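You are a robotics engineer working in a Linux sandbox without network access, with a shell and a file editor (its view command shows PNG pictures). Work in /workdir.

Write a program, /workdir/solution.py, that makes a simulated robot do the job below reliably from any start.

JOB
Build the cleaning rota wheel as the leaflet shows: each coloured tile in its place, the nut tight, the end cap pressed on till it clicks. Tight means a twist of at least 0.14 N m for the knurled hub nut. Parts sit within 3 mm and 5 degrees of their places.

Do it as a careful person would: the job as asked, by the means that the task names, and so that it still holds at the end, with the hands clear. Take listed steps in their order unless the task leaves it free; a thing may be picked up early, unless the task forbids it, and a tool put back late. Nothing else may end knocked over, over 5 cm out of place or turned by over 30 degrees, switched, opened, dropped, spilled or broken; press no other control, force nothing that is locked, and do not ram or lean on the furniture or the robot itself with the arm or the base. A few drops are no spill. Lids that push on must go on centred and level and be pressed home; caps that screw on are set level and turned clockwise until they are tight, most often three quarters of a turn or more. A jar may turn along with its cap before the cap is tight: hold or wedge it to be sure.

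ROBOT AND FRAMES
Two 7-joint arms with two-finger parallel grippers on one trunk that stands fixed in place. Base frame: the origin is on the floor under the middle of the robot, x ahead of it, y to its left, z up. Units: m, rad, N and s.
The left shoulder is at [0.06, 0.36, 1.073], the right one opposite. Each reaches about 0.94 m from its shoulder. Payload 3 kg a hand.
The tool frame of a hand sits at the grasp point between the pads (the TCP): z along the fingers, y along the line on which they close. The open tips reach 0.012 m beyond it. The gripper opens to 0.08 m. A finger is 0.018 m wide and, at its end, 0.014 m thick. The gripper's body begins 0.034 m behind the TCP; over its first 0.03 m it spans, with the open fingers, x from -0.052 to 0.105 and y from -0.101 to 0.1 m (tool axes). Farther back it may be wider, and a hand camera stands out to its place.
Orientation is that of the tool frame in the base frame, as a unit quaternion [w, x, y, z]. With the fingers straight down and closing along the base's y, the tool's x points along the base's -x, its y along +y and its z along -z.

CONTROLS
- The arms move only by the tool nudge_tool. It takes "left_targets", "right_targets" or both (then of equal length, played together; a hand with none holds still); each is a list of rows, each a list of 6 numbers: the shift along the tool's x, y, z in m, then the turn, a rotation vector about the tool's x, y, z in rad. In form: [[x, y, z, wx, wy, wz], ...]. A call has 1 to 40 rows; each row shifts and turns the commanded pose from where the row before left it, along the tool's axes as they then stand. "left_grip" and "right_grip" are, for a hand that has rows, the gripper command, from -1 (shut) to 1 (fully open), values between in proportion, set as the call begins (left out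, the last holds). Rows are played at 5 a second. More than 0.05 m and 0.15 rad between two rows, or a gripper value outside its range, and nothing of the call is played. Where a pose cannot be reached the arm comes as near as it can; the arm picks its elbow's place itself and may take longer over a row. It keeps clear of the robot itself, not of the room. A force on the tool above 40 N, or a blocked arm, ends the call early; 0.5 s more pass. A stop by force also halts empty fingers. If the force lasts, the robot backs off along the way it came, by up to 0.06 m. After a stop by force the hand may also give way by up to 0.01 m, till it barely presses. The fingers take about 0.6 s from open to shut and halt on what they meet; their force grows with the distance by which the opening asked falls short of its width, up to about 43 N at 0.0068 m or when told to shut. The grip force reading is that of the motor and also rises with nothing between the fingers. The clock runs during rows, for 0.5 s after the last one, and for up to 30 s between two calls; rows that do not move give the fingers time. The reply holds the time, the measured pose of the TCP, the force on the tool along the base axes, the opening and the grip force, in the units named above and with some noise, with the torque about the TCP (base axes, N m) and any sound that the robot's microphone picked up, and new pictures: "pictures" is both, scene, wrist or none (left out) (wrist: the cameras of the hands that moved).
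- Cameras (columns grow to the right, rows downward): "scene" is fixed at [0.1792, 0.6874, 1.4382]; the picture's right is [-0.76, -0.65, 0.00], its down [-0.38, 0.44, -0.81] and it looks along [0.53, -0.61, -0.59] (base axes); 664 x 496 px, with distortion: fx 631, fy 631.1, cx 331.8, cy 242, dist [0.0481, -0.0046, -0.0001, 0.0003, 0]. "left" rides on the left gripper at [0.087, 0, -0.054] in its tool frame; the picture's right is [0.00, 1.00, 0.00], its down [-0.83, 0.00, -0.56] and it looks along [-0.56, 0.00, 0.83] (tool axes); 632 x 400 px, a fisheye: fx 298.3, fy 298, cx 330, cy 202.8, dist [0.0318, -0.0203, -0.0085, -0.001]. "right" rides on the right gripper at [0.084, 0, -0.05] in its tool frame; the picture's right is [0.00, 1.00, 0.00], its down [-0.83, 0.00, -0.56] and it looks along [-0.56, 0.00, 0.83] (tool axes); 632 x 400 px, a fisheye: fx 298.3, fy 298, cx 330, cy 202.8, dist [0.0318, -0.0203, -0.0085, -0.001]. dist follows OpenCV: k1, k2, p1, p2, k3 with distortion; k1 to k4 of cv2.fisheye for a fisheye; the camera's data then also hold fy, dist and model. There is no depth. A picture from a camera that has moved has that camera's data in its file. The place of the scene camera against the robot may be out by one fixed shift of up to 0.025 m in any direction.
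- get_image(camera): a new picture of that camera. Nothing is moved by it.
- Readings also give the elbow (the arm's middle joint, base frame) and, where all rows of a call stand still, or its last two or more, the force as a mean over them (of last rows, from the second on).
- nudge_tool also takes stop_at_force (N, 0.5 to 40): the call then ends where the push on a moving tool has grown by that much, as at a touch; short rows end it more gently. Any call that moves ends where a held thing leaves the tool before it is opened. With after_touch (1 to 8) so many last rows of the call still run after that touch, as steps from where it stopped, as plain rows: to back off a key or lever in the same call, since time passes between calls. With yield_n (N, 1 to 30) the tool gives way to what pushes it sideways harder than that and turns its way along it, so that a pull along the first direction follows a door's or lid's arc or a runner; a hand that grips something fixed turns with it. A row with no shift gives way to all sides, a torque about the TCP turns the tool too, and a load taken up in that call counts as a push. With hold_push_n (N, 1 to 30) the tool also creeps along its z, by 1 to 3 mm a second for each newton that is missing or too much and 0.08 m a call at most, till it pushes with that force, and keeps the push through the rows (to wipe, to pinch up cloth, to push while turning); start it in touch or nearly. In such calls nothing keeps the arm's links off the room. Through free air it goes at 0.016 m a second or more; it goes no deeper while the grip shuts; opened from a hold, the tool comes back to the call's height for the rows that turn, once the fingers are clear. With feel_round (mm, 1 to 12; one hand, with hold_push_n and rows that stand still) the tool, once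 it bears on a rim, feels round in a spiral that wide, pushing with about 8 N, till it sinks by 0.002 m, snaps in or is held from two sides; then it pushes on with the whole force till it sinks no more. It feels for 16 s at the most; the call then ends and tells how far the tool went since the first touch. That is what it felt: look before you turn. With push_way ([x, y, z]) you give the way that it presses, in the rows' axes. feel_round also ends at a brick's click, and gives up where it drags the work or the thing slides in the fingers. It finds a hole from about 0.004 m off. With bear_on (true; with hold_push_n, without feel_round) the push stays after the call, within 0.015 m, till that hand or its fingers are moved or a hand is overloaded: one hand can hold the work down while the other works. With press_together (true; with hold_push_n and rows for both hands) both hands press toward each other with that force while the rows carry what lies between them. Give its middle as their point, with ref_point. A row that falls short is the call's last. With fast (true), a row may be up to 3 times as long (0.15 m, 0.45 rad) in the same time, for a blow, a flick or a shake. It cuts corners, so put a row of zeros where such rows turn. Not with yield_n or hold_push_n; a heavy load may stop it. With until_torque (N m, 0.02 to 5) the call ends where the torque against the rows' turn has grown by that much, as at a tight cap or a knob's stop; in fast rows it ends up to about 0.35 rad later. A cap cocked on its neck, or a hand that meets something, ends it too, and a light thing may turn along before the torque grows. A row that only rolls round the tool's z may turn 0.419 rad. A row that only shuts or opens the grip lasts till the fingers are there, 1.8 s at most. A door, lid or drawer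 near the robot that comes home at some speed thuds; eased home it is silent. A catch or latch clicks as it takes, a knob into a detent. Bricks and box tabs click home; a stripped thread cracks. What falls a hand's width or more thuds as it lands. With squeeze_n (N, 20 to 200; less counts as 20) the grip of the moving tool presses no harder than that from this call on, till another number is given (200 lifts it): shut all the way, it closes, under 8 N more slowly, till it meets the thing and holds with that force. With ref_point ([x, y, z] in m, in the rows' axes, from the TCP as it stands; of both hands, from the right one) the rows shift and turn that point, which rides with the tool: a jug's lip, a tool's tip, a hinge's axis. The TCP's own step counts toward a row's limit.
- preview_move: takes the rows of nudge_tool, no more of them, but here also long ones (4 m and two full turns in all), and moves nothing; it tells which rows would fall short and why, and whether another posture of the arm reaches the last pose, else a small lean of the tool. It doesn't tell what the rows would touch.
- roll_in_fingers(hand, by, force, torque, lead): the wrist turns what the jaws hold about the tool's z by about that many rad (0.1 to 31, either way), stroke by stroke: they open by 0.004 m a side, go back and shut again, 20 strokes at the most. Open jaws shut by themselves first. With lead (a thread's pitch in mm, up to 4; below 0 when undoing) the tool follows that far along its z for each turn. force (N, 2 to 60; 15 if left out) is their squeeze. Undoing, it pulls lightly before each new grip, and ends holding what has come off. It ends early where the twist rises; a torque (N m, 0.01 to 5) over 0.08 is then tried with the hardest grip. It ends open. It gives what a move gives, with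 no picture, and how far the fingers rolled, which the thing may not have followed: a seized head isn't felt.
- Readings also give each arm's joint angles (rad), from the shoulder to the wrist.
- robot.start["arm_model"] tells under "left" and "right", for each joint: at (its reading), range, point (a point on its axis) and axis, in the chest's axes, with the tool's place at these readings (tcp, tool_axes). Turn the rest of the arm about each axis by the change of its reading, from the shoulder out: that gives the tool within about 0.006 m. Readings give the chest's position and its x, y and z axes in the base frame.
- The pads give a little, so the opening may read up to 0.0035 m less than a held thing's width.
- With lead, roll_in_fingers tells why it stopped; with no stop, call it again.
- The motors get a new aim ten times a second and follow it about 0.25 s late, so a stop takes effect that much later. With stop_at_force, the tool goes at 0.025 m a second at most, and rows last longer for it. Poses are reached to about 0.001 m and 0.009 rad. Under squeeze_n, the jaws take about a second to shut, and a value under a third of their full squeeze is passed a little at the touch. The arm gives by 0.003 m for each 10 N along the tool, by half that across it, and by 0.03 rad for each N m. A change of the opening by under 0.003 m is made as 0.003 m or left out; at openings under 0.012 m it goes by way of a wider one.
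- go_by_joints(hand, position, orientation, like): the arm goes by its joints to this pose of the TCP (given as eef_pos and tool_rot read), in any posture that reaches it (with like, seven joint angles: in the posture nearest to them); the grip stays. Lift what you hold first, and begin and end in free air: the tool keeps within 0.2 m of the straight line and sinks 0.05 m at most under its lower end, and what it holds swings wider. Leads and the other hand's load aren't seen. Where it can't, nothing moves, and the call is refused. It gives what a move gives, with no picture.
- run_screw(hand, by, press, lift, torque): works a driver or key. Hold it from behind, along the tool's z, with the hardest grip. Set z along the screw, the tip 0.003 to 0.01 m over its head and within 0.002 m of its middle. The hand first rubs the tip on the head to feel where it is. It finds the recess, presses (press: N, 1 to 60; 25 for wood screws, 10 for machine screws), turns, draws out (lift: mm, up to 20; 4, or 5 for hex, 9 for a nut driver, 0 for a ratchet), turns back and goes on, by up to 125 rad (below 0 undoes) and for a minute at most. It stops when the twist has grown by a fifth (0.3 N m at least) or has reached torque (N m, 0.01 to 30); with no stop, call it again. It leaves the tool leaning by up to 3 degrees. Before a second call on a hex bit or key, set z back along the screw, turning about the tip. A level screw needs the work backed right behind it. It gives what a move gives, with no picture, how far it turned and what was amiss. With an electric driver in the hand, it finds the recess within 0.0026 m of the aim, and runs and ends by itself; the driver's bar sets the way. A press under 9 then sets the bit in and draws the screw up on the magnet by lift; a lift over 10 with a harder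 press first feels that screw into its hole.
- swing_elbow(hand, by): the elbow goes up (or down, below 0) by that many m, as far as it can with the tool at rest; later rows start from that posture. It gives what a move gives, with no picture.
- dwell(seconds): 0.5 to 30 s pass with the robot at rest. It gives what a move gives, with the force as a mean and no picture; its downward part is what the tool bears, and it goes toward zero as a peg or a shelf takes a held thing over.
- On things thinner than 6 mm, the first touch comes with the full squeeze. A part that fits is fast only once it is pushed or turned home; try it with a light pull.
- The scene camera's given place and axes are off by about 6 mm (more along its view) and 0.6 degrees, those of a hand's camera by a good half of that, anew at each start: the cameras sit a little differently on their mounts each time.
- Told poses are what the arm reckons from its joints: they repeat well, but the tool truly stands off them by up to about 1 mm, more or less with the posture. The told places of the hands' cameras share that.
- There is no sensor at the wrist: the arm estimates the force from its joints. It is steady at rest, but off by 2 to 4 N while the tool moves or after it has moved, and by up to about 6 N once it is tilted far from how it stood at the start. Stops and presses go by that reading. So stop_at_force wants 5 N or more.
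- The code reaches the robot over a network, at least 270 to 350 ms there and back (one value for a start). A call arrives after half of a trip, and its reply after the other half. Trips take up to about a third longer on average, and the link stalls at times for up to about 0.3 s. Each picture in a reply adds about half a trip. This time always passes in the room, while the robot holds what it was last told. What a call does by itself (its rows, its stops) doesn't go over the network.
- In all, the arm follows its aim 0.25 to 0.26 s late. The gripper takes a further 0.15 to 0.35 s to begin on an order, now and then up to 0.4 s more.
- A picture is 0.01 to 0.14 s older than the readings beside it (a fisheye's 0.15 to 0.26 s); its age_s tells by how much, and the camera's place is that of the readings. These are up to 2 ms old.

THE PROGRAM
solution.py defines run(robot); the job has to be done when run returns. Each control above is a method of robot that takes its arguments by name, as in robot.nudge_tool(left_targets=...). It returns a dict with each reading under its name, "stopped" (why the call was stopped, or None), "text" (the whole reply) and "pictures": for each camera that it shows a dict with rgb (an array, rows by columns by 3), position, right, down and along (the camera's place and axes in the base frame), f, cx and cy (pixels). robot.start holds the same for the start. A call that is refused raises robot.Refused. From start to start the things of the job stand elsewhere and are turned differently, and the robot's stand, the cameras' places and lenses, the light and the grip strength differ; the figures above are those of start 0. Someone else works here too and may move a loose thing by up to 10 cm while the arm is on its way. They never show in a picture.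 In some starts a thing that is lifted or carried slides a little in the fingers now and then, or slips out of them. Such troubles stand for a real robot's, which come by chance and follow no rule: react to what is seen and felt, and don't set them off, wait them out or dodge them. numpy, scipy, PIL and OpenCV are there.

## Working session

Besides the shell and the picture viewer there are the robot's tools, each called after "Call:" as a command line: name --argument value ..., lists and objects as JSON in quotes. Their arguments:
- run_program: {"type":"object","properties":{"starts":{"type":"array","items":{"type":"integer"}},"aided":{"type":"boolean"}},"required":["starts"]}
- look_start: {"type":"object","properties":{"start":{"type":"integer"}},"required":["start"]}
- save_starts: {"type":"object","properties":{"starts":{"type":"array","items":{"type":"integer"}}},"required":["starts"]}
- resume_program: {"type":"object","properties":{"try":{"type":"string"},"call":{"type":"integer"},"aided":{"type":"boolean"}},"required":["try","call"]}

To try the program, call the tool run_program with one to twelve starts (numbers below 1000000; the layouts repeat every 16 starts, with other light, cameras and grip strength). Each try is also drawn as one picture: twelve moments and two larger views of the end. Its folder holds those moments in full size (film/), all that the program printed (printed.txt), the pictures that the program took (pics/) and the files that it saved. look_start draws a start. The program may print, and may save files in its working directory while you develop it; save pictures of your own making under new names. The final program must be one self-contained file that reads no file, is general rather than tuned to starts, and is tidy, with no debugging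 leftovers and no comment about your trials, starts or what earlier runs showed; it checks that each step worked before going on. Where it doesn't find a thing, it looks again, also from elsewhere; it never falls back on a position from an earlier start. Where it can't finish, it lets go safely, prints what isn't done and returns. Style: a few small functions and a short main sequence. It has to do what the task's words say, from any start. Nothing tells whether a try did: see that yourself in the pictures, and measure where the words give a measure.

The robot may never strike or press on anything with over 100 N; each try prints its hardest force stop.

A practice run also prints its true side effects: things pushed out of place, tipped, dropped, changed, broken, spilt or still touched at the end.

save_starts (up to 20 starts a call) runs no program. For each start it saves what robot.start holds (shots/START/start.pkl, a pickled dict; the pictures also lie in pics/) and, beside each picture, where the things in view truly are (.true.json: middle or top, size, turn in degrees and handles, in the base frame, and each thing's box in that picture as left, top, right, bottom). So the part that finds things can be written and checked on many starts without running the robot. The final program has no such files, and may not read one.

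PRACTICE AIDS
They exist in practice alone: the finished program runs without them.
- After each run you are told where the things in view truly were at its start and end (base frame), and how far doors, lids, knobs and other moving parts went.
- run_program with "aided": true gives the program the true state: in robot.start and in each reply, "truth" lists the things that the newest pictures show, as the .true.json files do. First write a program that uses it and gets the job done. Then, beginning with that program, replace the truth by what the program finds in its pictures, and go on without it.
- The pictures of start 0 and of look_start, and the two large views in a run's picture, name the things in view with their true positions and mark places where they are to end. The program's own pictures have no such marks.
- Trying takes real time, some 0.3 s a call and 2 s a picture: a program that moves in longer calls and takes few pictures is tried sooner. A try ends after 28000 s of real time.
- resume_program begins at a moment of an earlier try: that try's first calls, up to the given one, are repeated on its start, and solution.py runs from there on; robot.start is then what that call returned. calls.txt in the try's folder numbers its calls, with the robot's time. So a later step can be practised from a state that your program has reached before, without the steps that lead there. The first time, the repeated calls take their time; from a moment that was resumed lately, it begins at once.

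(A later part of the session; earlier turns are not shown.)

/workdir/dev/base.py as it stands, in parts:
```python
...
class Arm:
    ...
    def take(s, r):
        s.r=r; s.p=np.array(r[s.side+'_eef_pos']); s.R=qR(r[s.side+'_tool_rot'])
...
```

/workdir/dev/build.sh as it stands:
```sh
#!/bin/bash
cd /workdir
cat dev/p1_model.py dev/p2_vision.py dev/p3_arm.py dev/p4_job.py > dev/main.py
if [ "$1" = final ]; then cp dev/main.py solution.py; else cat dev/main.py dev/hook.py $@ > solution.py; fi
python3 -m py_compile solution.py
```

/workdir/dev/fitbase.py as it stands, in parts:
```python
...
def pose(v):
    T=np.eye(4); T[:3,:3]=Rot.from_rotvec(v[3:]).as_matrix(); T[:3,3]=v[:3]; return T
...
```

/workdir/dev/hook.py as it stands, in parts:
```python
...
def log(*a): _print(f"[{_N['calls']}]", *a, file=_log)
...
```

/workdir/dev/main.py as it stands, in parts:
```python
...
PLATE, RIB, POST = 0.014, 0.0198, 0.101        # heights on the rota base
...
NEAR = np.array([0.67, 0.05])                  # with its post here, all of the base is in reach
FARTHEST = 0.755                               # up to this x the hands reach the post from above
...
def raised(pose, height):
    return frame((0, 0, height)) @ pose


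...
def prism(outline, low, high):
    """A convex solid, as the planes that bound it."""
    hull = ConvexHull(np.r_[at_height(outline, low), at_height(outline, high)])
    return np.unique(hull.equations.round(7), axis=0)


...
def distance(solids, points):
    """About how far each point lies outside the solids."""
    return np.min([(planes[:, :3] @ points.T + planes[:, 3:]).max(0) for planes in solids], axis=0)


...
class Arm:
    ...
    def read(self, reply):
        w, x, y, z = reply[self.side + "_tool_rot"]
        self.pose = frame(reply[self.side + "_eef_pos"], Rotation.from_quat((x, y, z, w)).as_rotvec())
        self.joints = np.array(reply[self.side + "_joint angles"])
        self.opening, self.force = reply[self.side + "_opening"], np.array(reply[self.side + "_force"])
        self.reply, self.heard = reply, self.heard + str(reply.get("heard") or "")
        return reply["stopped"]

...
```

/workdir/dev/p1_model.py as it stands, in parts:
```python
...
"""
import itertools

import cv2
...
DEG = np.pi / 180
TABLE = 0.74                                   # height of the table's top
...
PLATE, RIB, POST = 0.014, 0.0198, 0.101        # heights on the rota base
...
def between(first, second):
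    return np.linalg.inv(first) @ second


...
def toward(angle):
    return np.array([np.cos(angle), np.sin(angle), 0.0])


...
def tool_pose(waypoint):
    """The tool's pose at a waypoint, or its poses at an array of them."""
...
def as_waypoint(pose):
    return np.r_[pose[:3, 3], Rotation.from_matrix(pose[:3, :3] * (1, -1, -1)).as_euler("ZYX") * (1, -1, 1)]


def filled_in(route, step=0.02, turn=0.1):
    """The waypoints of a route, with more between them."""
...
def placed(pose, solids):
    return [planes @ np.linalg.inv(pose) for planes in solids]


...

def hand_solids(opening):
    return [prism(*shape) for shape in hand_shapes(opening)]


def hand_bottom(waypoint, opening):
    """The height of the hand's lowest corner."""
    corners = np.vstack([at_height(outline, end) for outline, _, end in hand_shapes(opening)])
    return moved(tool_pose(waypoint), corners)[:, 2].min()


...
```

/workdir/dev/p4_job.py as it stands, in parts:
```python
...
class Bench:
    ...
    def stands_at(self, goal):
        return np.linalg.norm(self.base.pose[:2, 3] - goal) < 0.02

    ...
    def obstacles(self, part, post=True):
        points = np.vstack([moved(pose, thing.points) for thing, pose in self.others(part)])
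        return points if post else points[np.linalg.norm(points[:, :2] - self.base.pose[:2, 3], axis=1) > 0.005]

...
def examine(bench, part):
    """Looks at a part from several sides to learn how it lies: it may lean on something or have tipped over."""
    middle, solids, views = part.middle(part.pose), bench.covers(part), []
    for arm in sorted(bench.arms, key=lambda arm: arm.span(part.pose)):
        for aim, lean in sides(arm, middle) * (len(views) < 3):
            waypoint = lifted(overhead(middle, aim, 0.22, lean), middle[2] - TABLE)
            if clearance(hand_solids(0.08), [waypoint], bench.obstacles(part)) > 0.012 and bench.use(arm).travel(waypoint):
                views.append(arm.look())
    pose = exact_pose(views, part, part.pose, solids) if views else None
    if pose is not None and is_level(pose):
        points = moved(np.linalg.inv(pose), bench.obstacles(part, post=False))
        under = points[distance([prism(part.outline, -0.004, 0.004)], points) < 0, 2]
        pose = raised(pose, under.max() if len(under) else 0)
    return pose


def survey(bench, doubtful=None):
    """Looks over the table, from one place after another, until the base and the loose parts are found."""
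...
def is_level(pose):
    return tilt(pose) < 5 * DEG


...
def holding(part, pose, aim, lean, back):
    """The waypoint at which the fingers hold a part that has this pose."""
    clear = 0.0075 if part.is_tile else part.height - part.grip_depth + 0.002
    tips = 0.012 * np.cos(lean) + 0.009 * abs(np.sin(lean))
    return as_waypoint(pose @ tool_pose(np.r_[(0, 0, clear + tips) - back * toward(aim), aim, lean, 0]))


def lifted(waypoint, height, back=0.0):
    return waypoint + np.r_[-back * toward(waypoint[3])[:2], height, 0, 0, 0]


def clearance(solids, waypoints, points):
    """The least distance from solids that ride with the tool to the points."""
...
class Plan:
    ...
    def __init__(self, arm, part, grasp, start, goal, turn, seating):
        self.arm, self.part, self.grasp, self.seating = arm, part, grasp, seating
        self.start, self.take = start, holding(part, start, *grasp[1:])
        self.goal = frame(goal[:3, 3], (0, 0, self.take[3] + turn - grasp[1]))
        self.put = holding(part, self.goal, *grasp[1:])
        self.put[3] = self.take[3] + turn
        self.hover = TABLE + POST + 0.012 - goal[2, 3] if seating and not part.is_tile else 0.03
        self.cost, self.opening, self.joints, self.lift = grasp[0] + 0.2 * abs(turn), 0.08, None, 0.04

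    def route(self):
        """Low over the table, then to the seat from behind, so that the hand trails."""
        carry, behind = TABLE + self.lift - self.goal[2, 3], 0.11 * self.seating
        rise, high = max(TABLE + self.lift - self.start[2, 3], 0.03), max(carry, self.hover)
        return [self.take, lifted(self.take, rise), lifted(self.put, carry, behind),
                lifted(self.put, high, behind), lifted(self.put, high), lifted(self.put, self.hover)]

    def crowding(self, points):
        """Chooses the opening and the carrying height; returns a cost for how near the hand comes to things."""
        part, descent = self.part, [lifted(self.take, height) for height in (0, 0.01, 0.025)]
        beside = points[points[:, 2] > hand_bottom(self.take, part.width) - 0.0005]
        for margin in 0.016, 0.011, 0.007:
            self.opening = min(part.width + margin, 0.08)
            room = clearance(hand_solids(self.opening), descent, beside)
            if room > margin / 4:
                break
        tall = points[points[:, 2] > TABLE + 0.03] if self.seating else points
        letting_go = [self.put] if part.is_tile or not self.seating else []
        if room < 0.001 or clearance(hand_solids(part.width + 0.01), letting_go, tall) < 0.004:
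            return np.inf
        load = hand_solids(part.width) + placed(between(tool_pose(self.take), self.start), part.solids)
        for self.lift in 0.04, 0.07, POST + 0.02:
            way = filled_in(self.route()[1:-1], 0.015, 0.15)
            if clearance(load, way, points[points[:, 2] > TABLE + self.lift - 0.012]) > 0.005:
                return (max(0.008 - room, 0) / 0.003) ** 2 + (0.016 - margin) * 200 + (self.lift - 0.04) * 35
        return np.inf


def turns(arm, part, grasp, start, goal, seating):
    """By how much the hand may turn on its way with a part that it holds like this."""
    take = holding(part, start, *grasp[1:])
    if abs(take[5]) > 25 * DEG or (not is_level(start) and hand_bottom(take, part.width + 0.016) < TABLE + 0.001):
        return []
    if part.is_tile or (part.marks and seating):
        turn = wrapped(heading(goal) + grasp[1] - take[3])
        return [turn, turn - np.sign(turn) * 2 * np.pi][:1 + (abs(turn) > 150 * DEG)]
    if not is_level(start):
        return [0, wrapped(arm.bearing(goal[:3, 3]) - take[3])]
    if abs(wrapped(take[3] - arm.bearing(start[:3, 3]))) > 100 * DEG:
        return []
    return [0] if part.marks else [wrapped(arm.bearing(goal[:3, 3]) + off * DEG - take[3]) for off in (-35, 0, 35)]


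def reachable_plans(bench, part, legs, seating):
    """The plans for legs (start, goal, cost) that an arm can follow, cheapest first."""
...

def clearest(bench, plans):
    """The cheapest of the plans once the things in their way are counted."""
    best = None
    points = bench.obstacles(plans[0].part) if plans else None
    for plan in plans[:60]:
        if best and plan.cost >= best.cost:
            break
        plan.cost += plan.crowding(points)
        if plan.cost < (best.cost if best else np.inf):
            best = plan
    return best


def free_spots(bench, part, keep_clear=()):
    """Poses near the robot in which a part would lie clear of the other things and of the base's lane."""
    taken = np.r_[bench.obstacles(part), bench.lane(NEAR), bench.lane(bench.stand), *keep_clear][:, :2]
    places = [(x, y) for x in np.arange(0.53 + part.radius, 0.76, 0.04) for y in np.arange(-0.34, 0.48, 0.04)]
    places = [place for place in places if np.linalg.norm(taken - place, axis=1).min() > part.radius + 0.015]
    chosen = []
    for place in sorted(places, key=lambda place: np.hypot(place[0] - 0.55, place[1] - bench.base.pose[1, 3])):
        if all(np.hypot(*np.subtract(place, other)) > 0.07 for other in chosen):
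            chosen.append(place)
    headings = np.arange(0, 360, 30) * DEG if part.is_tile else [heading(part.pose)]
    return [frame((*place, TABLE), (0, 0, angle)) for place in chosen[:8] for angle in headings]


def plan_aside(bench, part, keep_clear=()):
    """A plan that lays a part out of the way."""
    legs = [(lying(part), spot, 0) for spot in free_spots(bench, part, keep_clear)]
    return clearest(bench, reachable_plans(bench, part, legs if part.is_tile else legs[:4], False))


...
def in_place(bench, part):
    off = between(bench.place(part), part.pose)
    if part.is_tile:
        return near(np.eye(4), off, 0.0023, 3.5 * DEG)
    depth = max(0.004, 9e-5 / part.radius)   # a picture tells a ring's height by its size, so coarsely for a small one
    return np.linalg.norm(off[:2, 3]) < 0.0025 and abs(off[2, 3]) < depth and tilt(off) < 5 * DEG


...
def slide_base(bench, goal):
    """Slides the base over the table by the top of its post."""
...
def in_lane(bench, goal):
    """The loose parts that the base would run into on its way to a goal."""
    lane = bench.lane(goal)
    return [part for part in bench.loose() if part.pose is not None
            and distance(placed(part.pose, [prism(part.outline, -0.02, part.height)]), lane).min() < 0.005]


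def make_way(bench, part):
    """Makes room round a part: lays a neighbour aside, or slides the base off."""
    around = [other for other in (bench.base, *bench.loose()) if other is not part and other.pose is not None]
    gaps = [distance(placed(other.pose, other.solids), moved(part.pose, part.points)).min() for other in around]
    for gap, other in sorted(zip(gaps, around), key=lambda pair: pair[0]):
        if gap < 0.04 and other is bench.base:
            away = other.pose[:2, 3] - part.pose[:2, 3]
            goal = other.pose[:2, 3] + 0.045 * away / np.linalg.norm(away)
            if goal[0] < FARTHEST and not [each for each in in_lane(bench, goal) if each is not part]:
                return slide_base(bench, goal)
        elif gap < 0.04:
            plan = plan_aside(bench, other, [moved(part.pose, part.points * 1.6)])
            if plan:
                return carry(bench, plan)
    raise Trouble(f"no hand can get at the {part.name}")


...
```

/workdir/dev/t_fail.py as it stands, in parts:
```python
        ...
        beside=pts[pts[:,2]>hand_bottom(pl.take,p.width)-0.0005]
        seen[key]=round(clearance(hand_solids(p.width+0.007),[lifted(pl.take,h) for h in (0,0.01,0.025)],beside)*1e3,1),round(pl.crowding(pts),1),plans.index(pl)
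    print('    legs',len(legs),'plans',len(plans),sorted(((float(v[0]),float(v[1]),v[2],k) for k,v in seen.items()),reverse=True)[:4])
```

```bash
cd /workdir; python3 - <<'EOF'
p='dev/p4_job.py'; s=open(p).read()
old=s[s.index('    def crowding(self, points):'):s.index('def turns(')]
new='''    def room_to_grip(self, points):
        """How wide the fingers may open round the part, and a cost for how near they come to things."""
        descent = [lifted(self.take, height) for height in (0, 0.01, 0.025)]
        beside = points[points[:, 2] > hand_bottom(self.take, self.part.width) - 0.0005]
        for margin in 0.016, 0.011, 0.007:
            room = clearance(hand_solids(self.part.width + margin), descent, beside)
            if room > margin / 4:
                break
        cost = (max(0.008 - room, 0) / 0.003) ** 2 + (0.016 - margin) * 200 if room > 0.001 else np.inf
        return self.part.width + margin, cost

    def room_to_carry(self, points):
        """Chooses the lowest carrying height that clears everything, and returns a cost for it."""
        part, tall = self.part, points[points[:, 2] > TABLE + 0.03] if self.seating else points
        if (part.is_tile or not self.seating) and clearance(hand_solids(part.width + 0.01), [self.put], tall) < 0.004:
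            return np.inf
        load = hand_solids(part.width) + placed(between(tool_pose(self.take), self.start), part.solids)
        for self.lift in 0.04, 0.07, POST + 0.02:
            way = filled_in(self.route()[1:-1], 0.015, 0.15)
            if clearance(load, way, points[points[:, 2] > TABLE + self.lift - 0.012]) > 0.005:
                return (self.lift - 0.04) * 35
        return np.inf


'''
s=s.replace(old,new)
old=s[s.index('def clearest('):s.index('def free_spots(')]
new='''def clearest(bench, part, plans):
    """The cheapest of the plans once the things in their way are counted."""
    best, least, points, grips = None, np.inf, bench.obstacles(part), {}
    for plan in itertools.takewhile(lambda plan: plan.cost < least, plans):
        if plan.grasp not in grips:
            grips[plan.grasp] = plan.room_to_grip(points)
        plan.opening, cost = grips[plan.grasp]
        plan.cost += cost
        plan.cost += plan.room_to_carry(points) if plan.cost < least else 0
        if plan.cost < least:
            best, least = plan, plan.cost
    return best


'''
s=s.replace(old,new)
s=s.replace('clearest(bench, reachable_plans(','clearest(bench, part, reachable_plans(')
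s=s.replace('''    """The waypoint at which the fingers hold a part that has this pose."""
''','''    """The waypoint at which the fingers hold a part that has this pose; the hand rolls only a little with it."""
''')
s=s.replace('''    return as_waypoint(pose @ tool_pose(np.r_[(0, 0, clear + tips) - back * toward(aim), aim, lean, 0]))
''','''    waypoint = as_waypoint(pose @ tool_pose(np.r_[(0, 0, clear + tips) - back * toward(aim), aim, lean, 0]))
    return np.r_[waypoint[:5], np.clip(waypoint[5], -14 * DEG, 14 * DEG)]
''')
s=s.replace('''    if abs(take[5]) > 25 * DEG or (not is_level(start) and hand_bottom(take, part.width + 0.016) < TABLE + 0.001):
        return []
''','''    askew = abs(tool_pose(take)[:3, 1] @ start[:3, 2])
    if askew > (0.35 if part.is_tile else 0.1) or (take[5] and hand_bottom(take, part.width + 0.016) < TABLE + 0.001):
        return []
''')
s=s.replace('''or (take[5] and hand_bottom(take, part.width + 0.016) < TABLE + 0.001):''','''or hand_bottom(take, part.width + 0.016) < TABLE + 0.001:''')
s=s.replace('''        self.cost, self.opening, self.joints, self.lift = grasp[0] + 0.2 * abs(turn), 0.08, None, 0.04
''','''        self.cost = grasp[0] + 0.2 * abs(turn) + 3 * abs(self.take[5])
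        self.opening, self.joints, self.lift = 0.08, None, 0.04
''')
s=s.replace('''        if gap < 0.04 and other is bench.base:
''','''        if gap < 0.04 and other is bench.base:
''')
open(p,'w').write(s)
p='dev/p1_model.py'; s=open(p).read()
s=s.replace('import itertools\n','import functools\nimport itertools\n')
s=s.replace('def hand_solids(opening):','@functools.lru_cache\ndef hand_solids(opening):')
open(p,'w').write(s)
EOF
sed -i 's/,round(pl.crowding(pts),1),/,round(pl.room_to_carry(pts),1),/' dev/t_fail.py; dev/build.sh;  OMP_NUM_THREADS=1 python3 dev/t_fail.py 1 2
```

```text
12 purple at [-69.  59.  27.] h 126 tilt 8 aside 1.1 2s
4 yellow at [-99. 132.  13.] h -97 tilt 27 aside 0.8 1s
5 red at [-85.  -2.  17.] h 179 tilt 8 aside 9.3 1s
8 yellow at [-155.  140.    9.] h -115 tilt 14 aside 1.6 1s
15 spacer at [ 24. -10.  14.] h 12 tilt 0 costly 12.9 7s
4 collar at [-58. 102.  22.] h -6 tilt 42 aside 7.5 3s
10 orange at [94. -6. 23.] h -12 tilt 18 aside 1.8 3s
14 red at [ 57. 187.   8.] h -163 tilt 20 aside 0.8 1s
7 green at [26. 93. 26.] h 65 tilt 7 aside 1.4 3s
13 blue at [ -40. -159.    0.] h -76 tilt 0 NONE  2s
    legs 36 plans 226 [(-4.2, 2.8, 122, ('left', 90.0, 15.0, 22.0)), (-4.5, 2.8, 165, ('left', -90.0, 15.0, 0.0)), (-4.6, 2.8, 105, ('left', 90.0, 30.0, 4.0)), (-4.8, 2.8, 96, ('left', -90.0, 0.0, -22.0))]
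1 green at [24. 79. 27.] h 72 tilt 7 aside 7.0 2s
9 green at [-15. 168.   0.] h 103 tilt 0 costly 9.5 6s
```

```bash
cd /workdir; python3 - <<'EOF'
p='dev/p4_job.py'; s=open(p).read()
s=s.replace('''        under = points[distance([prism(part.outline, -0.004, 0.004)], points) < 0, 2]
        pose = raised(pose, under.max() if len(under) else 0)
''','''        under = points[distance([prism(part.outline, -1, 0.004)], points) < 0, 2].max(initial=TABLE - pose[2, 3])
        pose = raised(pose, under * (under > -0.003))
''')
s=s.replace("hand_bottom(take, part.width + 0.016) < TABLE + 0.001:","hand_bottom(take, part.width + 0.016) < TABLE + 0.0005:")
old=s[s.index('        if gap < 0.04 and other is bench.base:'):s.index('        elif gap < 0.04:')]
new='''        if gap < 0.04 and other is bench.base:
            away = other.pose[:2, 3] - part.pose[:2, 3]
            rides = part.pose[2, 3] > TABLE + PLATE - 0.002
            goal = NEAR if rides else other.pose[:2, 3] + 0.045 * away / np.linalg.norm(away)
            if goal[0] < FARTHEST and not bench.stands_at(goal) and set(in_lane(bench, goal)) <= {part}:
                slide_base(bench, goal)
                return survey(bench, part)
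'''
s=s.replace(old,new)
open(p,'w').write(s)
EOF
dev/build.sh; export OMP_NUM_THREADS=1; (python3 dev/t_plan.py 0 1 2 3 4 5 6 7 > /tmp/p1b.txt 2>&1 &) ; python3 dev/t_plan.py 8 9 10 11 12 13 14 15 > /tmp/p2b.txt 2>&1; sleep 15; diff <(sed 's/ [0-9]*s$//' /tmp/p1.txt /tmp/p2.txt) <(sed 's/ [0-9]*s$//' /tmp/p1b.txt /tmp/p2b.txt); grep -o " [0-9]*s$" /tmp/p1b.txt | tr '\n' ' '
```

```text
29,32d28
< 7:  | blue: r -77>38 l30 o16 h40 c0.9 | yellow: l 125>180 l15 o16 h40 c2.4 @[0.75 0.46] l -0>-22 l30 o16 h40 c0.2 | red: l -69>-82 l30 o16 h40 c0.3
<    purple: r -98>-150 l15 o16 h40 c3.0 @[ 0.63 -0.18] r 30>38 l25 o16 h40 c0.7 | green: l 90>-22 l25 o16 h40 c1.0 | orange: r -89>-210 l15 o16 h40 c2.8 @[ 0.71 -0.18] r 150>98 l30 o16 h40 c0.3
<    spacer: r 68>68 l35 o16 h40 c1.4 | wheel: l 14>14 l30 o16 h40 c3.2 @[0.6  0.26] l -166>-127 l40 o16 h40 c0.3 | disc: r 75>83 l40 o16 h40 c0.4
<    collar: l -63>-62 l40 o16 h40 c0.6 | nut: r 57>68 l40 o16 h40 c0.6 | cap: r 71>66 l40 o16 h40 c0.4
 13s  16s  13s  16s  12s  9s  11s 
```

```bash
cd /workdir; sleep 5; tail -4 /tmp/p1b.txt; dev/build.sh
```

```text
7:  | blue: r -77>38 l30 o16 h40 c0.9 | yellow: l 125>180 l15 o16 h40 c2.4 @[0.75 0.46] l -0>-22 l30 o16 h40 c0.2 | red: l -69>-82 l30 o16 h40 c0.3
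   purple: r -98>-150 l15 o16 h40 c3.0 @[ 0.63 -0.18] r 30>38 l25 o16 h40 c0.7 | green: l 90>-22 l25 o16 h40 c1.0 | orange: r -89>-210 l15 o16 h40 c2.8 @[ 0.71 -0.18] r 150>98 l30 o16 h40 c0.3
   spacer: r 68>68 l35 o16 h40 c1.4 | wheel: l 14>14 l30 o16 h40 c3.2 @[0.6  0.26] l -166>-127 l40 o16 h40 c0.3 | disc: r 75>83 l40 o16 h40 c0.4
   collar: l -63>-62 l40 o16 h40 c0.6 | nut: r 57>68 l40 o16 h40 c0.6 | cap: r 71>66 l40 o16 h40 c0.4 12s
```

Call:
run_program --starts '[9,10,11,12,13,14]' --aided true

```text
start 9: the program ran to its end; ended at 992 s after 367 calls; force stops 0; side effects: none; picture: runs/020_start9/film.png
truly, at the start (base frame, m): rota base middle [0.682, 0.052, 0.79], turned -85.0 degrees; red chore tile middle [0.774, 0.302, 0.748], turned -101.0 degrees; yellow chore tile middle [0.573, 0.294, 0.748], turned -83.0 degrees; blue chore tile middle [0.692, -0.199, 0.748], turned -88.0 degrees; orange chore tile middle [0.771, -0.182, 0.748], turned -105.0 degrees; green chore tile middle [0.682, 0.318, 0.748], turned -77.0 degrees; purple chore tile middle [0.588, -0.215, 0.748], turned -92.0 degrees; spacer bush middle [0.856, -0.137, 0.749], turned -80.0 degrees; room number wheel middle [0.937, 0.36, 0.749], turned -58.0 degrees; week disc middle [0.857, -0.247, 0.746], turned -80.0 degrees; brass collar middle [0.855, 0.212, 0.745], turned -65.0 degrees; knurled hub nut middle [0.73, -0.341, 0.748], turned -93.0 degrees; end cap middle [0.637, -0.331, 0.748], turned -124.0 degrees; leaflet middle [1.019, 0.013, 0.873], turned -88.0 degrees
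truly, at the end (base frame, m): rota base middle [0.682, 0.051, 0.79], turned -85.0 degrees; red chore tile middle [0.613, 0.045, 0.762], turned -85.0 degrees; yellow chore tile middle [0.659, -0.023, 0.762], turned -25.0 degrees; blue chore tile middle [0.74, -0.016, 0.762], turned 35.0 degrees; orange chore tile middle [0.775, 0.058, 0.762], turned 94.0 degrees; green chore tile middle [0.729, 0.125, 0.762], turned 154.0 degrees; purple chore tile middle [0.647, 0.119, 0.762], turned -145.0 degrees; room number wheel middle [0.694, 0.051, 0.781], turned -25.0 degrees; week disc middle [0.694, 0.052, 0.797], turned -81.0 degrees; brass collar middle [0.694, 0.051, 0.808], turned -66.0 degrees; knurled hub nut middle [0.694, 0.052, 0.822], turned -49.0 degrees; end cap middle [0.694, 0.052, 0.841], turned -66.0 degrees
the spacer bush is not where it was; looking again

start 10: the program ran to its end; ended at 934 s after 367 calls; force stops 0; side effects: none; picture: runs/020_start10/film.png
truly, at the start (base frame, m): rota base middle [0.761, 0.054, 0.79], turned -101.0 degrees; red chore tile middle [0.757, 0.314, 0.748], turned -86.0 degrees; yellow chore tile middle [0.575, 0.273, 0.748], turned -91.0 degrees; blue chore tile middle [0.674, -0.198, 0.748], turned -90.0 degrees; orange chore tile middle [0.75, -0.191, 0.748], turned -98.0 degrees; green chore tile middle [0.664, 0.296, 0.748], turned -75.0 degrees; purple chore tile middle [0.573, -0.203, 0.748], turned -90.0 degrees; spacer bush middle [0.874, -0.184, 0.749], turned -123.0 degrees; room number wheel middle [0.903, 0.379, 0.749], turned -78.0 degrees; week disc middle [0.837, -0.271, 0.746], turned -95.0 degrees; brass collar middle [0.854, 0.253, 0.745], turned -93.0 degrees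; knurled hub nut middle [0.745, -0.294, 0.748], turned -101.0 degrees; end cap middle [0.594, -0.32, 0.748], turned -94.0 degrees
truly, at the end (base frame, m): rota base middle [0.74, 0.059, 0.79], turned -113.0 degrees; red chore tile middle [0.675, 0.086, 0.762], turned -113.0 degrees; yellow chore tile middle [0.685, 0.005, 0.762], turned -53.0 degrees; blue chore tile middle [0.76, -0.028, 0.762], turned 7.0 degrees; orange chore tile middle [0.827, 0.022, 0.762], turned 67.0 degrees; green chore tile middle [0.816, 0.104, 0.762], turned 127.0 degrees; purple chore tile middle [0.74, 0.136, 0.762], turned -173.0 degrees; room number wheel middle [0.751, 0.054, 0.781], turned -113.0 degrees; week disc middle [0.751, 0.055, 0.797], turned -111.0 degrees; brass collar middle [0.751, 0.055, 0.808], turned -107.0 degrees; knurled hub nut middle [0.751, 0.054, 0.822], turned -101.0 degrees; end cap middle [0.751, 0.055, 0.842], turned -88.0 degrees
the brass collar is not where it was; looking again

start 11: the program ran to its end; ended at 875 s after 351 calls; force stops 0; side effects: none; picture: runs/020_start11/film.png
truly, at the start (base frame, m): rota base middle [0.721, 0.054, 0.79], turned -100.0 degrees; red chore tile middle [0.763, 0.304, 0.748], turned -86.0 degrees; yellow chore tile middle [0.557, 0.3, 0.748], turned -100.0 degrees; blue chore tile middle [0.684, -0.203, 0.748], turned -76.0 degrees; orange chore tile middle [0.762, -0.188, 0.748], turned -93.0 degrees; green chore tile middle [0.648, 0.294, 0.748], turned -81.0 degrees; purple chore tile middle [0.557, -0.186, 0.748], turned -94.0 degrees; spacer bush middle [0.831, -0.185, 0.749], turned -87.0 degrees; room number wheel middle [0.888, 0.37, 0.749], turned -110.0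 degrees; week disc middle [0.904, -0.252, 0.746], turned -122.0 degrees; brass collar middle [0.847, 0.244, 0.745], turned -78.0 degrees; knurled hub nut middle [0.792, -0.332, 0.748], turned -123.0 degrees; end cap middle [0.594, -0.273, 0.748], turned -112.0 degrees
truly, at the end (base frame, m): rota base middle [0.718, 0.056, 0.79], turned -104.0 degrees; red chore tile middle [0.65, 0.073, 0.762], turned -104.0 degrees; yellow chore tile middle [0.672, -0.006, 0.762], turned -44.0 degrees; blue chore tile middle [0.752, -0.026, 0.762], turned 16.0 degrees; orange chore tile middle [0.81, 0.032, 0.762], turned 76.0 degrees; green chore tile middle [0.788, 0.112, 0.762], turned 136.0 degrees; purple chore tile middle [0.707, 0.132, 0.762], turned -164.0 degrees; room number wheel middle [0.73, 0.053, 0.781], turned -105.0 degrees; week disc middle [0.73, 0.053, 0.797], turned -103.0 degrees; brass collar middle [0.73, 0.053, 0.808], turned -84.0 degrees; knurled hub nut middle [0.73, 0.053, 0.822], turned -83.0 degrees; end cap middle [0.73, 0.053, 0.842], turned -120.0 degrees

start 12: the program ran to its end; ended at 1033 s after 430 calls; force stops 0; side effects: none; picture: runs/020_start12/film.png
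truly, at the start (base frame, m): rota base middle [0.747, 0.05, 0.79], turned -90.0 degrees; red chore tile middle [0.76, 0.284, 0.748], turned -86.0 degrees; yellow chore tile middle [0.6, 0.301, 0.748], turned -94.0 degrees; blue chore tile middle [0.687, -0.2, 0.748], turned -102.0 degrees; orange chore tile middle [0.776, -0.167, 0.748], turned -93.0 degrees; green chore tile middle [0.679, 0.306, 0.748], turned -79.0 degrees; purple chore tile middle [0.562, -0.196, 0.748], turned -88.0 degrees; spacer bush middle [0.848, -0.151, 0.749], turned -74.0 degrees; room number wheel middle [0.887, 0.383, 0.749], turned -81.0 degrees; week disc middle [0.835, -0.282, 0.746], turned -114.0 degrees; brass collar middle [0.896, 0.217, 0.745], turned -59.0 degrees; knurled hub nut middle [0.758, -0.323, 0.748], turned -76.0 degrees; end cap middle [0.602, -0.327, 0.748], turned -69.0 degrees
truly, at the end (base frame, m): rota base middle [0.741, 0.051, 0.79], turned -85.0 degrees; red chore tile middle [0.671, 0.045, 0.762], turned -85.0 degrees; yellow chore tile middle [0.718, -0.022, 0.762], turned -25.0 degrees; blue chore tile middle [0.8, -0.016, 0.762], turned 35.0 degrees; orange chore tile middle [0.835, 0.059, 0.762], turned 95.0 degrees; green chore tile middle [0.787, 0.127, 0.762], turned 155.0 degrees; purple chore tile middle [0.706, 0.12, 0.762], turned -145.0 degrees; room number wheel middle [0.753, 0.052, 0.781], turned -85.0 degrees; week disc middle [0.753, 0.052, 0.797], turned -83.0 degrees; brass collar middle [0.753, 0.052, 0.808], turned -76.0 degrees; knurled hub nut middle [0.753, 0.052, 0.822], turned -67.0 degrees; end cap middle [0.753, 0.052, 0.841], turned -14.0 degrees
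the hub nut slipped out on its way; looking again
the hub nut is not where it was; looking again

start 13: the program ran to its end; ended at 991 s after 408 calls; force stops 0; side effects: none; picture: runs/020_start13/film.png
truly, at the start (base frame, m): rota base middle [0.69, 0.065, 0.79], turned -90.0 degrees; red chore tile middle [0.785, 0.296, 0.748], turned -96.0 degrees; yellow chore tile middle [0.559, 0.292, 0.748], turned -93.0 degrees; blue chore tile middle [0.696, -0.193, 0.748], turned -89.0 degrees; orange chore tile middle [0.78, -0.164, 0.748], turned -87.0 degrees; green chore tile middle [0.666, 0.325, 0.748], turned -91.0 degrees; purple chore tile middle [0.59, -0.203, 0.748], turned -107.0 degrees; spacer bush middle [0.857, -0.043, 0.749], turned -107.0 degrees; room number wheel middle [0.924, 0.359, 0.749], turned -73.0 degrees; week disc middle [0.829, -0.282, 0.746], turned -107.0 degrees; brass collar middle [0.723, 0.284, 0.745], turned -104.0 degrees; knurled hub nut middle [0.714, -0.292, 0.748], turned -78.0 degrees; end cap middle [0.582, -0.301, 0.748], turned -115.0 degrees
truly, at the end (base frame, m): rota base middle [0.688, 0.062, 0.79], turned -89.0 degrees; red chore tile middle [0.618, 0.061, 0.762], turned -89.0 degrees; yellow chore tile middle [0.659, -0.009, 0.762], turned -29.0 degrees; blue chore tile middle [0.742, -0.009, 0.762], turned 31.0 degrees; orange chore tile middle [0.783, 0.063, 0.762], turned 91.0 degrees; green chore tile middle [0.74, 0.135, 0.762], turned 151.0 degrees; purple chore tile middle [0.658, 0.133, 0.762], turned -149.0 degrees; room number wheel middle [0.701, 0.063, 0.781], turned -90.0 degrees; week disc middle [0.7, 0.063, 0.797], turned -87.0 degrees; brass collar middle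 [0.701, 0.063, 0.808], turned -107.0 degrees; knurled hub nut middle [0.7, 0.062, 0.822], turned -84.0 degrees; end cap middle [0.7, 0.062, 0.841], turned -121.0 degrees
the yellow tile is not where it was; looking again

start 14: the program ran to its end; ended at 887 s after 355 calls; force stops 0; side effects: none; picture: runs/020_start14/film.png
truly, at the start (base frame, m): rota base middle [0.683, 0.066, 0.79], turned -88.0 degrees; red chore tile middle [0.765, 0.288, 0.748], turned -86.0 degrees; yellow chore tile middle [0.583, 0.316, 0.748], turned -104.0 degrees; blue chore tile middle [0.678, -0.164, 0.748], turned -94.0 degrees; orange chore tile middle [0.771, -0.175, 0.748], turned -90.0 degrees; green chore tile middle [0.678, 0.327, 0.748], turned -73.0 degrees; purple chore tile middle [0.589, -0.174, 0.748], turned -64.0 degrees; spacer bush middle [0.83, -0.172, 0.749], turned -96.0 degrees; room number wheel middle [0.88, 0.354, 0.749], turned -89.0 degrees; week disc middle [0.839, -0.26, 0.746], turned -91.0 degrees; brass collar middle [0.857, 0.209, 0.745], turned -103.0 degrees; knurled hub nut middle [0.732, -0.281, 0.748], turned -96.0 degrees; end cap middle [0.648, -0.296, 0.748], turned -124.0 degrees
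truly, at the end (base frame, m): rota base middle [0.682, 0.065, 0.79], turned -88.0 degrees; red chore tile middle [0.612, 0.063, 0.762], turned -89.0 degrees; yellow chore tile middle [0.655, -0.007, 0.762], turned -28.0 degrees; blue chore tile middle [0.737, -0.004, 0.762], turned 32.0 degrees; orange chore tile middle [0.776, 0.069, 0.762], turned 92.0 degrees; green chore tile middle [0.732, 0.139, 0.762], turned 152.0 degrees; purple chore tile middle [0.65, 0.136, 0.762], turned -148.0 degrees; room number wheel middle [0.694, 0.065, 0.781], turned -88.0 degrees; week disc middle [0.694, 0.066, 0.797], turned -86.0 degrees; brass collar middle [0.694, 0.066, 0.808], turned -151.0 degrees; knurled hub nut middle [0.694, 0.066, 0.822], turned -102.0 degrees; end cap middle [0.694, 0.066, 0.841], turned -129.0 degrees
```

View /workdir/runs/020_start9/film.png

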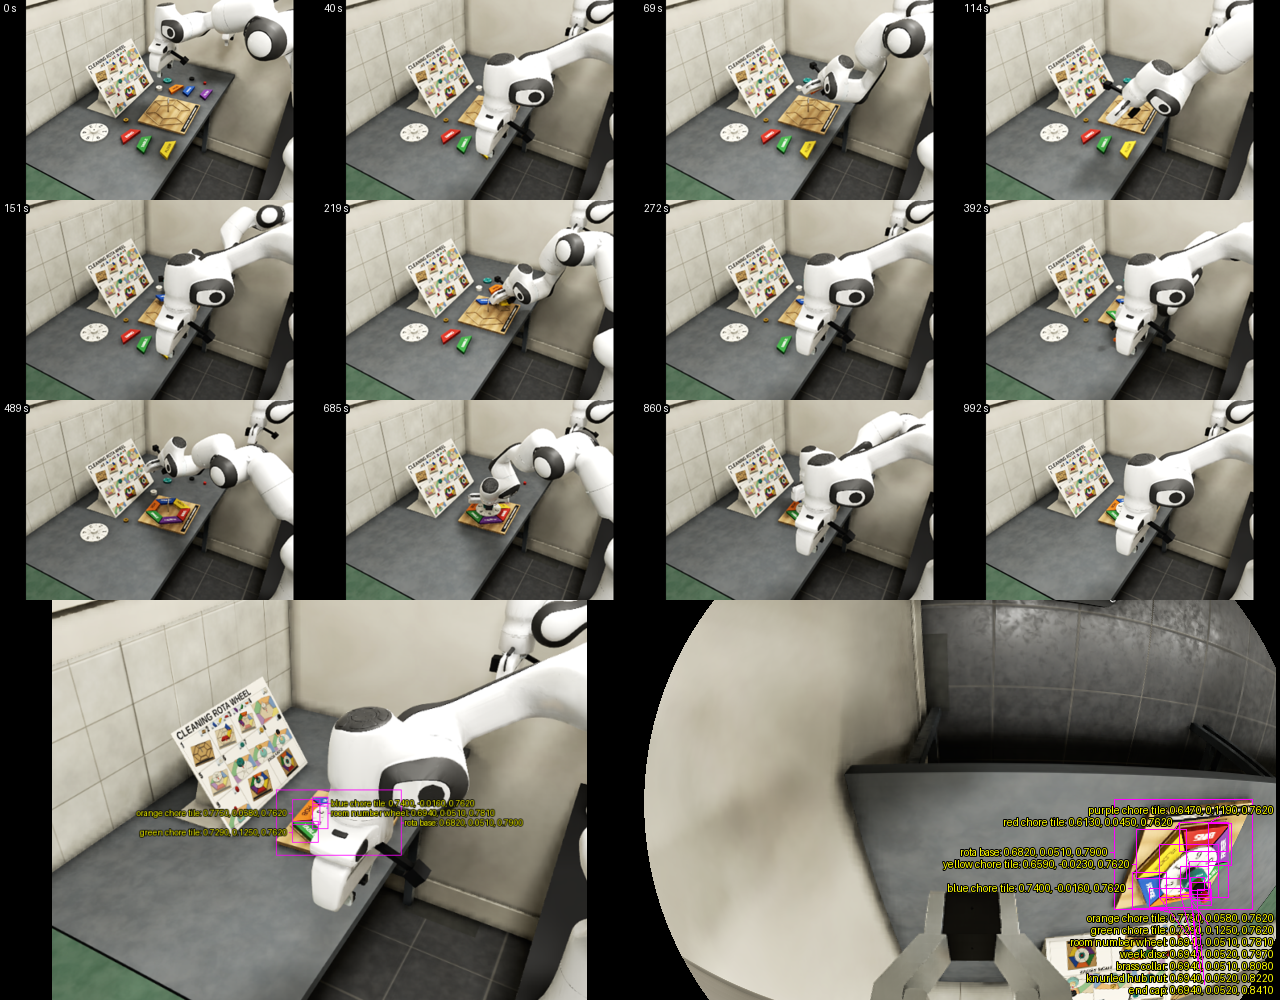

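```bash
cd /workdir; cat > dev/sum.sh <<'EOF'
#!/bin/bash
# summary of oddities in a run's log
for d in "$@"; do echo "=== $d"; grep -h "PRINT\|REFUSED\|in_place.*False\|< examine\|< rough\|feel_round\|< tighten\|< press_cap\|Traceback\|< slide\|END" $d/log.txt | cut -c1-200
awk '/> insert/{n=0;f=1} f&&/held/{n++; nm=$3" "$4} /< insert/{if(n>1)print "   insert tries",n,nm; f=0}' $d/log.txt
grep "in_place.*True" $d/log.txt | awk '{$1="";$2="";print}' | sort -u | tr -s ' ' | tr '\n' ';' | cut -c1-900; echo; done
EOF
chmod +x dev/sum.sh; dev/sum.sh runs/020_*
```

```text
=== runs/020_start10
[174] < slide_base checkpoint 174 cpu 0.2
[217]   . nudge r 3 {'hold_push_n': 5, 'feel_round': 2, 'push_way': [-0.5686060942780454, 0.0072885918648358805, 0.8225776473856398]} t=444.9 [0.6708, 0.0455, 0.7718] F [-3.3, 0.3, 0.9] op 0.037  the 
[236]   . nudge l 3 {'hold_push_n': 5, 'feel_round': 2, 'push_way': [-0.6400912231679663, 0.002648350077901873, 0.7682943526183188]} t=489.5 [0.6691, 0.0558, 0.7939] F [-1.9, 1.3, -0.7] op 0.0324  the
[263] PRINT the brass collar is not where it was; looking again
[275] < examine middle [869.42 323.1  745.  ] tilt 1 toward -51 h 0 TRUE [([0.87, 0.322, 0.745], 0, -97.0)] cpu 1.0
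[288]   . nudge l 3 {'hold_push_n': 5, 'feel_round': 2, 'push_way': [-0.6552338547902092, 0.006918946622409161, 0.7553944159936579]} t=606.5 [0.6687, 0.0553, 0.82] F [-1.8, 1.6, 1.0] op 0.0243  the le
[327] < tighten <class 'numpy.bool'> cpu 0.4
[338] < slide_base checkpoint 338 cpu 0.2
[365] < press_cap True cpu 0.6
[367] END cpu 25.274569374
   insert tries 2 spacer bush
 blue tile True [ 0.5 -0.2 0.06] r[-0.54 -0.55 0.07]; brass collar True [-0.04 0.43 1. ] r[-0.21 0.58 0. ]; end cap True [-0.39 0.12 2.57] r[-0.83 0.4 0. ]; green tile True [-0.25 -0.18 -0.02] r[-0.11 0.37 -0.11]; hub nut True [ 0.3 -0.72 0.63] r[-0.22 -0.32 0. ]; orange tile True [-0.29 -0.45 0.67] r[-0.18 -0.26 0.08]; purple tile True [-0.24 -0.8 0.06] r[0.42 1.11 0.32]; red tile True [ 0.32 -0.79 -1.23] r[-0.15 0.05 0.07]; room number wheel True [ 0.36 0.22 -0.39] r[0.52 0.41 0.01]; spacer bush True [ 0.71 -0.35 0.42] r[ 0.37 -0.3 0. ]; week disc True [-0.02 -0.53 -0.75] r[-0.67 -0.23 -0. ]; yellow tile True [-0.52 0.1 0.12] r[-0.19 0.34 0.01];

=== runs/020_start11
[166] < slide_base checkpoint 166 cpu 0.2
[248]   . nudge r 3 {'hold_push_n': 5, 'feel_round': 2, 'push_way': [-0.5651856255542143, 0.0008547162522193064, 0.824963319261541]} t=514.7 [0.6692, 0.0502, 0.8077] F [-0.6, 0.2, 0.6] op 0.0527  the 
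[310] < tighten <class 'numpy.bool'> cpu 0.4
[321] < slide_base checkpoint 321 cpu 0.1
[349] < press_cap True cpu 0.6
[351] END cpu 27.859704779
   insert tries 2 brass collar
 blue tile True [-0.04 0.2 0.2 ] r[-0.2 -0.6 -0.17]; brass collar True [ 0.17 -0.19 1.74] r[-0.94 0.72 0.01]; end cap True [-0.09 -0.16 2.45] r[-0.73 0.07 0. ]; green tile True [ 0.11 -0.46 -0.43] r[-0.16 0.36 -0.07]; hub nut True [-0.27 -0.19 -2.15] r[ 0.05 -1.09 0. ]; orange tile True [-0.05 -0.22 0.42] r[-0.87 -0.46 0.14]; purple tile True [-0.18 -0.43 0.02] r[0.43 1.09 0.25]; red tile True [ 0.29 -0.44 -0.33] r[ 1.77 -1.02 0.62]; room number wheel True [ 0.34 -0.16 -0.23] r[0.77 0.37 0.11]; spacer bush True [0.21 0.08 0.65] r[-0.2 -0.42 -0. ]; week disc True [ 0.12 -0.84 -0.75] r[1.55 0.24 0. ]; yellow tile True [-0.04 -0.45 0.01] r[-0.72 0.83 -0.03];

=== runs/020_start12
[179] < slide_base checkpoint 179 cpu 0.2
[228]   . nudge r 3 {'hold_push_n': 5, 'feel_round': 2, 'push_way': [-0.6408556230987845, 0.0011136135760890786, 0.7676606217642477]} t=460.3 [0.6681, 0.0448, 0.7708] F [-1.4, -0.3, 0.4] op 0.0371  th
[249]   . nudge l 3 {'hold_push_n': 5, 'feel_round': 2, 'push_way': [-0.6387678901679466, 0.004296941030085932, 0.7693874958615937]} t=518.9 [0.667, 0.0525, 0.795] F [-3.5, 1.7, 2.0] op 0.0333  the le
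[267]   . nudge r 3 {'hold_push_n': 5, 'feel_round': 2, 'push_way': [-0.6542303730888073, 0.005219843404697999, 0.7562773116806493]} t=561.0 [0.6708, 0.0426, 0.8083] F [-1.9, 0.6, -0.9] op 0.0524  the
[287]   . nudge l 3 {'hold_push_n': 5, 'feel_round': 2, 'push_way': [-0.6426527547545589, -0.0033393388109158595, 0.7661503022401565]} t=599.9 [0.6662, 0.0534, 0.82] F [0.8, 3.1, 0.8] op 0.0241  the l
[302] PRINT the hub nut slipped out on its way; looking again
[326] < examine middle [ 711.35 -223.67  748.  ] tilt 1 toward 76 h 0 TRUE [([0.711, -0.223, 0.748], 0, -73.0)] cpu 1.8
[331] PRINT the hub nut is not where it was; looking again
[355] < examine middle [ 711.43 -223.44  748.  ] tilt 1 toward 129 h 0 TRUE [([0.711, -0.223, 0.748], 0, -73.0)] cpu 1.8
[388] < tighten <class 'numpy.bool'> cpu 0.4
[399] < slide_base checkpoint 399 cpu 0.1
[428] < press_cap True cpu 0.6
[430] END cpu 32.990508977
   insert tries 2 blue tile
 blue tile True [ 0.29 -0.35 -0.13] r[-0.52 -0.49 0.04]; brass collar True [-0.01 -0.13 0.84] r[-0.05 0.76 0. ]; end cap True [ 0.69 -0.31 3.2 ] r[ 0.12 1.08 -0.01]; green tile True [-0.11 0.85 -0.58] r[ 0.15 0.65 -0.02]; hub nut True [ 0.57 -0.97 -0.22] r[-0.07 -1.46 0.08]; orange tile True [-0.07 -0.4 1.09] r[-0.26 -0.46 -0.1 ]; purple tile True [-0.34 -0.6 -0.41] r[1.64 1.63 0.24]; red tile True [ 0.42 -0.64 -0.35] r[ 1.16 -1.06 0.22]; room number wheel True [ 0.47 -0.08 -0.26] r[ 0.75 0.27 -0.62]; spacer bush True [ 0.47 -0.19 0.85] r[-0.48 -0.34 -0. ]; week disc True [ 0.04 -0.83 -1.08] r[-0.11 -0.67 0. ]; yellow tile True [-0.42 -0.04 0.22] r[ 0.28 -0.08 0.28];

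=== runs/020_start13
[71] PRINT the yellow tile is not where it was; looking again
[95] < examine middle [605.15 356.61 748.  ] tilt 0 toward 69 h 177 TRUE [([0.605, 0.358, 0.748], 0, -92.0)] cpu 1.9
[106] < slide_base checkpoint 106 cpu 0.2
[265]   . nudge r 3 {'hold_push_n': 5, 'feel_round': 2, 'push_way': [-0.6473400771050121, 0.004410286668633523, 0.7621885422552468]} t=552.0 [0.6686, 0.0465, 0.7711] F [-0.7, 0.4, 0.6] op 0.0369  the 
[286]   . nudge l 3 {'hold_push_n': 5, 'feel_round': 2, 'push_way': [-0.5671453255556677, 0.0026682842931997353, 0.8236134165731434]} t=598.0 [0.6659, 0.0509, 0.7933] F [-0.9, 0.6, 0.6] op 0.0325  the
[306]   . nudge r 3 {'hold_push_n': 5, 'feel_round': 2, 'push_way': [-0.6475331878741377, 0.0047633890394099265, 0.762022362353242]} t=641.4 [0.6697, 0.0461, 0.8074] F [0.0, 0.2, 0.0] op 0.0527  the r
[327]   . nudge l 3 {'hold_push_n': 5, 'feel_round': 2, 'push_way': [-0.633725650366339, 0.0036478776939891655, 0.7735492828877095]} t=680.3 [0.6687, 0.0536, 0.8198] F [-0.6, 1.1, 0.1] op 0.0242  the 
[366] < tighten <class 'numpy.bool'> cpu 0.4
[377] < slide_base checkpoint 377 cpu 0.1
[406] < press_cap True cpu 0.6
[408] END cpu 42.54608395
 blue tile True [ 0.03 -0.5 -0.63] r[-1.22 -0.18 0.58]; brass collar True [ 0.19 0.14 -0.1 ] r[-0.12 0.21 0. ]; end cap True [-0.04 0.02 2.25] r[-0.72 1. 0. ]; green tile True [-0.36 0.24 -0.76] r[-0.97 -0.3 -0.1 ]; hub nut True [ 0.19 -0.75 -0.82] r[-0.82 -0.14 -0. ]; orange tile True [-0.16 -0.5 0.42] r[-0.15 -0.89 -0.02]; purple tile True [-0.25 -0.01 -0.43] r[1.77 0.68 0.02]; red tile True [ 1.11 0.31 -0.74] r[ 0.92 -0.75 0.3 ]; room number wheel True [ 0.22 0.31 -0.37] r[ 0.17 0.09 -0.98]; spacer bush True [ 0.32 -0.52 -0.06] r[-1.18 0.32 -0. ]; week disc True [ 0.08 -0.62 -0.78] r[-0.38 -0.17 -0. ];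 yellow tile True [ 0.11 -0.57 0.78] r[0.43 0.07 0.11];

=== runs/020_start14
[168] < slide_base checkpoint 168 cpu 0.2
[223]   . nudge r 3 {'hold_push_n': 5, 'feel_round': 2, 'push_way': [-0.6354890507737745, 0.0066869167194910095, 0.7720809228904919]} t=452.9 [0.6682, 0.0474, 0.7719] F [-2.2, 0.5, 1.7] op 0.0365  the
[244]   . nudge l 3 {'hold_push_n': 5, 'feel_round': 2, 'push_way': [-0.6361077458847613, -0.001959161478886806, 0.7715977561603632]} t=497.3 [0.6676, 0.056, 0.7938] F [1.4, -0.1, 0.8] op 0.0334  the 
[264]   . nudge r 3 {'hold_push_n': 5, 'feel_round': 2, 'push_way': [-0.6440539861481063, 0.007803827238720196, 0.764940235055761]} t=539.1 [0.6688, 0.0474, 0.8089] F [-1.6, 1.0, -1.9] op 0.0526  the 
[317] < tighten <class 'numpy.bool'> cpu 0.4
[328] < slide_base checkpoint 328 cpu 0.1
[353] < press_cap True cpu 0.6
[355] END cpu 25.499989584
   insert tries 2 orange tile
 blue tile True [ 0.07 -0.37 -0.57] r[-1.47 -0.2 0.68]; brass collar True [ 0.4 -0.41 1.92] r[-0.06 0. -0. ]; end cap True [ 0.07 -0.07 1.7 ] r[-0.63 -0.06 -0. ]; green tile True [-0.13 -0.11 0.26] r[-1.27 -0.66 -0.4 ]; hub nut True [ 0.17 -1.02 0.14] r[-0.93 -0.6 0. ]; orange tile True [-0.26 0.04 0.27] r[-1.49 1.22 -0.45]; purple tile True [-0.03 0.57 -0.24] r[1.11 0.4 0.08]; red tile True [ 0.29 -0.12 -0.76] r[-0.25 -0.37 0.39]; room number wheel True [-0.11 -0.31 -0.14] r[ 0.18 0.36 -0.07]; spacer bush True [-0.07 -0.39 0.09] r[-1.05 0.11 -0. ]; week disc True [ 0.01 -0.19 -0.66] r[-0.11 -0.11 0. ]; yellow tile True [-0.21 0.06 0.34] r[-0.07 0.42 -0.06];

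=== runs/020_start9
[205] PRINT the spacer bush is not where it was; looking again
[222] < examine middle [861.88 -81.72 749.  ] tilt 0 toward -31 h -0 TRUE [([0.862, -0.081, 0.749], 0, -88.0)] cpu 1.8
[258]   . nudge l 3 {'hold_push_n': 5, 'feel_round': 2, 'push_way': [-0.637859543276177, -0.0008258984144952353, 0.7701522712706336]} t=582.7 [0.6901, 0.0497, 0.7932] F [1.0, -1.8, -0.8] op 0.0332  th
[276]   . nudge r 3 {'hold_push_n': 5, 'feel_round': 2, 'push_way': [-0.6393419356128374, 0.009169323644941163, 0.7688678773825349]} t=638.4 [0.6907, 0.0465, 0.8087] F [0.6, -0.2, 1.9] op 0.052  the r
[299]   . nudge l 3 {'hold_push_n': 5, 'feel_round': 2, 'push_way': [-0.6509961298553019, -0.002403468833387823, 0.7590772439290917]} t=685.2 [0.6911, 0.056, 0.8188] F [1.9, 0.2, 2.6] op 0.0246  the l
[336] < tighten <class 'numpy.bool'> cpu 0.4
[365] < press_cap True cpu 0.6
[367] END cpu 29.932452256
   insert tries 2 brass collar
 blue tile True [-0.33 -0.4 -1.04] r[-3.15 0.38 0.55]; brass collar True [-0.55 0.04 0.26] r[ 0.54 -0.12 0. ]; end cap True [0.35 0.38 1.04] r[ 0.14 0.45 -0. ]; green tile True [-0.34 -0.01 0.13] r[-0.3 -0.5 -0.35]; hub nut True [-0.03 0.47 -0.89] r[-0.39 0.01 0. ]; orange tile True [-0.63 0.48 0.29] r[ 0.89 0.43 -0.28]; purple tile True [-0.06 -0.83 0.29] r[ 0.26 0.52 -0.03]; red tile True [ 0.22 0.01 -0.77] r[-0.23 -0.31 0.18]; room number wheel True [-0.03 -0.35 -0.32] r[-0.15 0.07 0.03]; spacer bush True [-0.84 -0.25 -0.11] r[ 0.11 0.55 -0. ]; week disc True [ 0.29 -0.38 -0.6 ] r[-0.16 0.35 0. ]; yellow tile True [ 0.17 -0.11 0.17] r[ 0.19 -0.28 0.38];
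```

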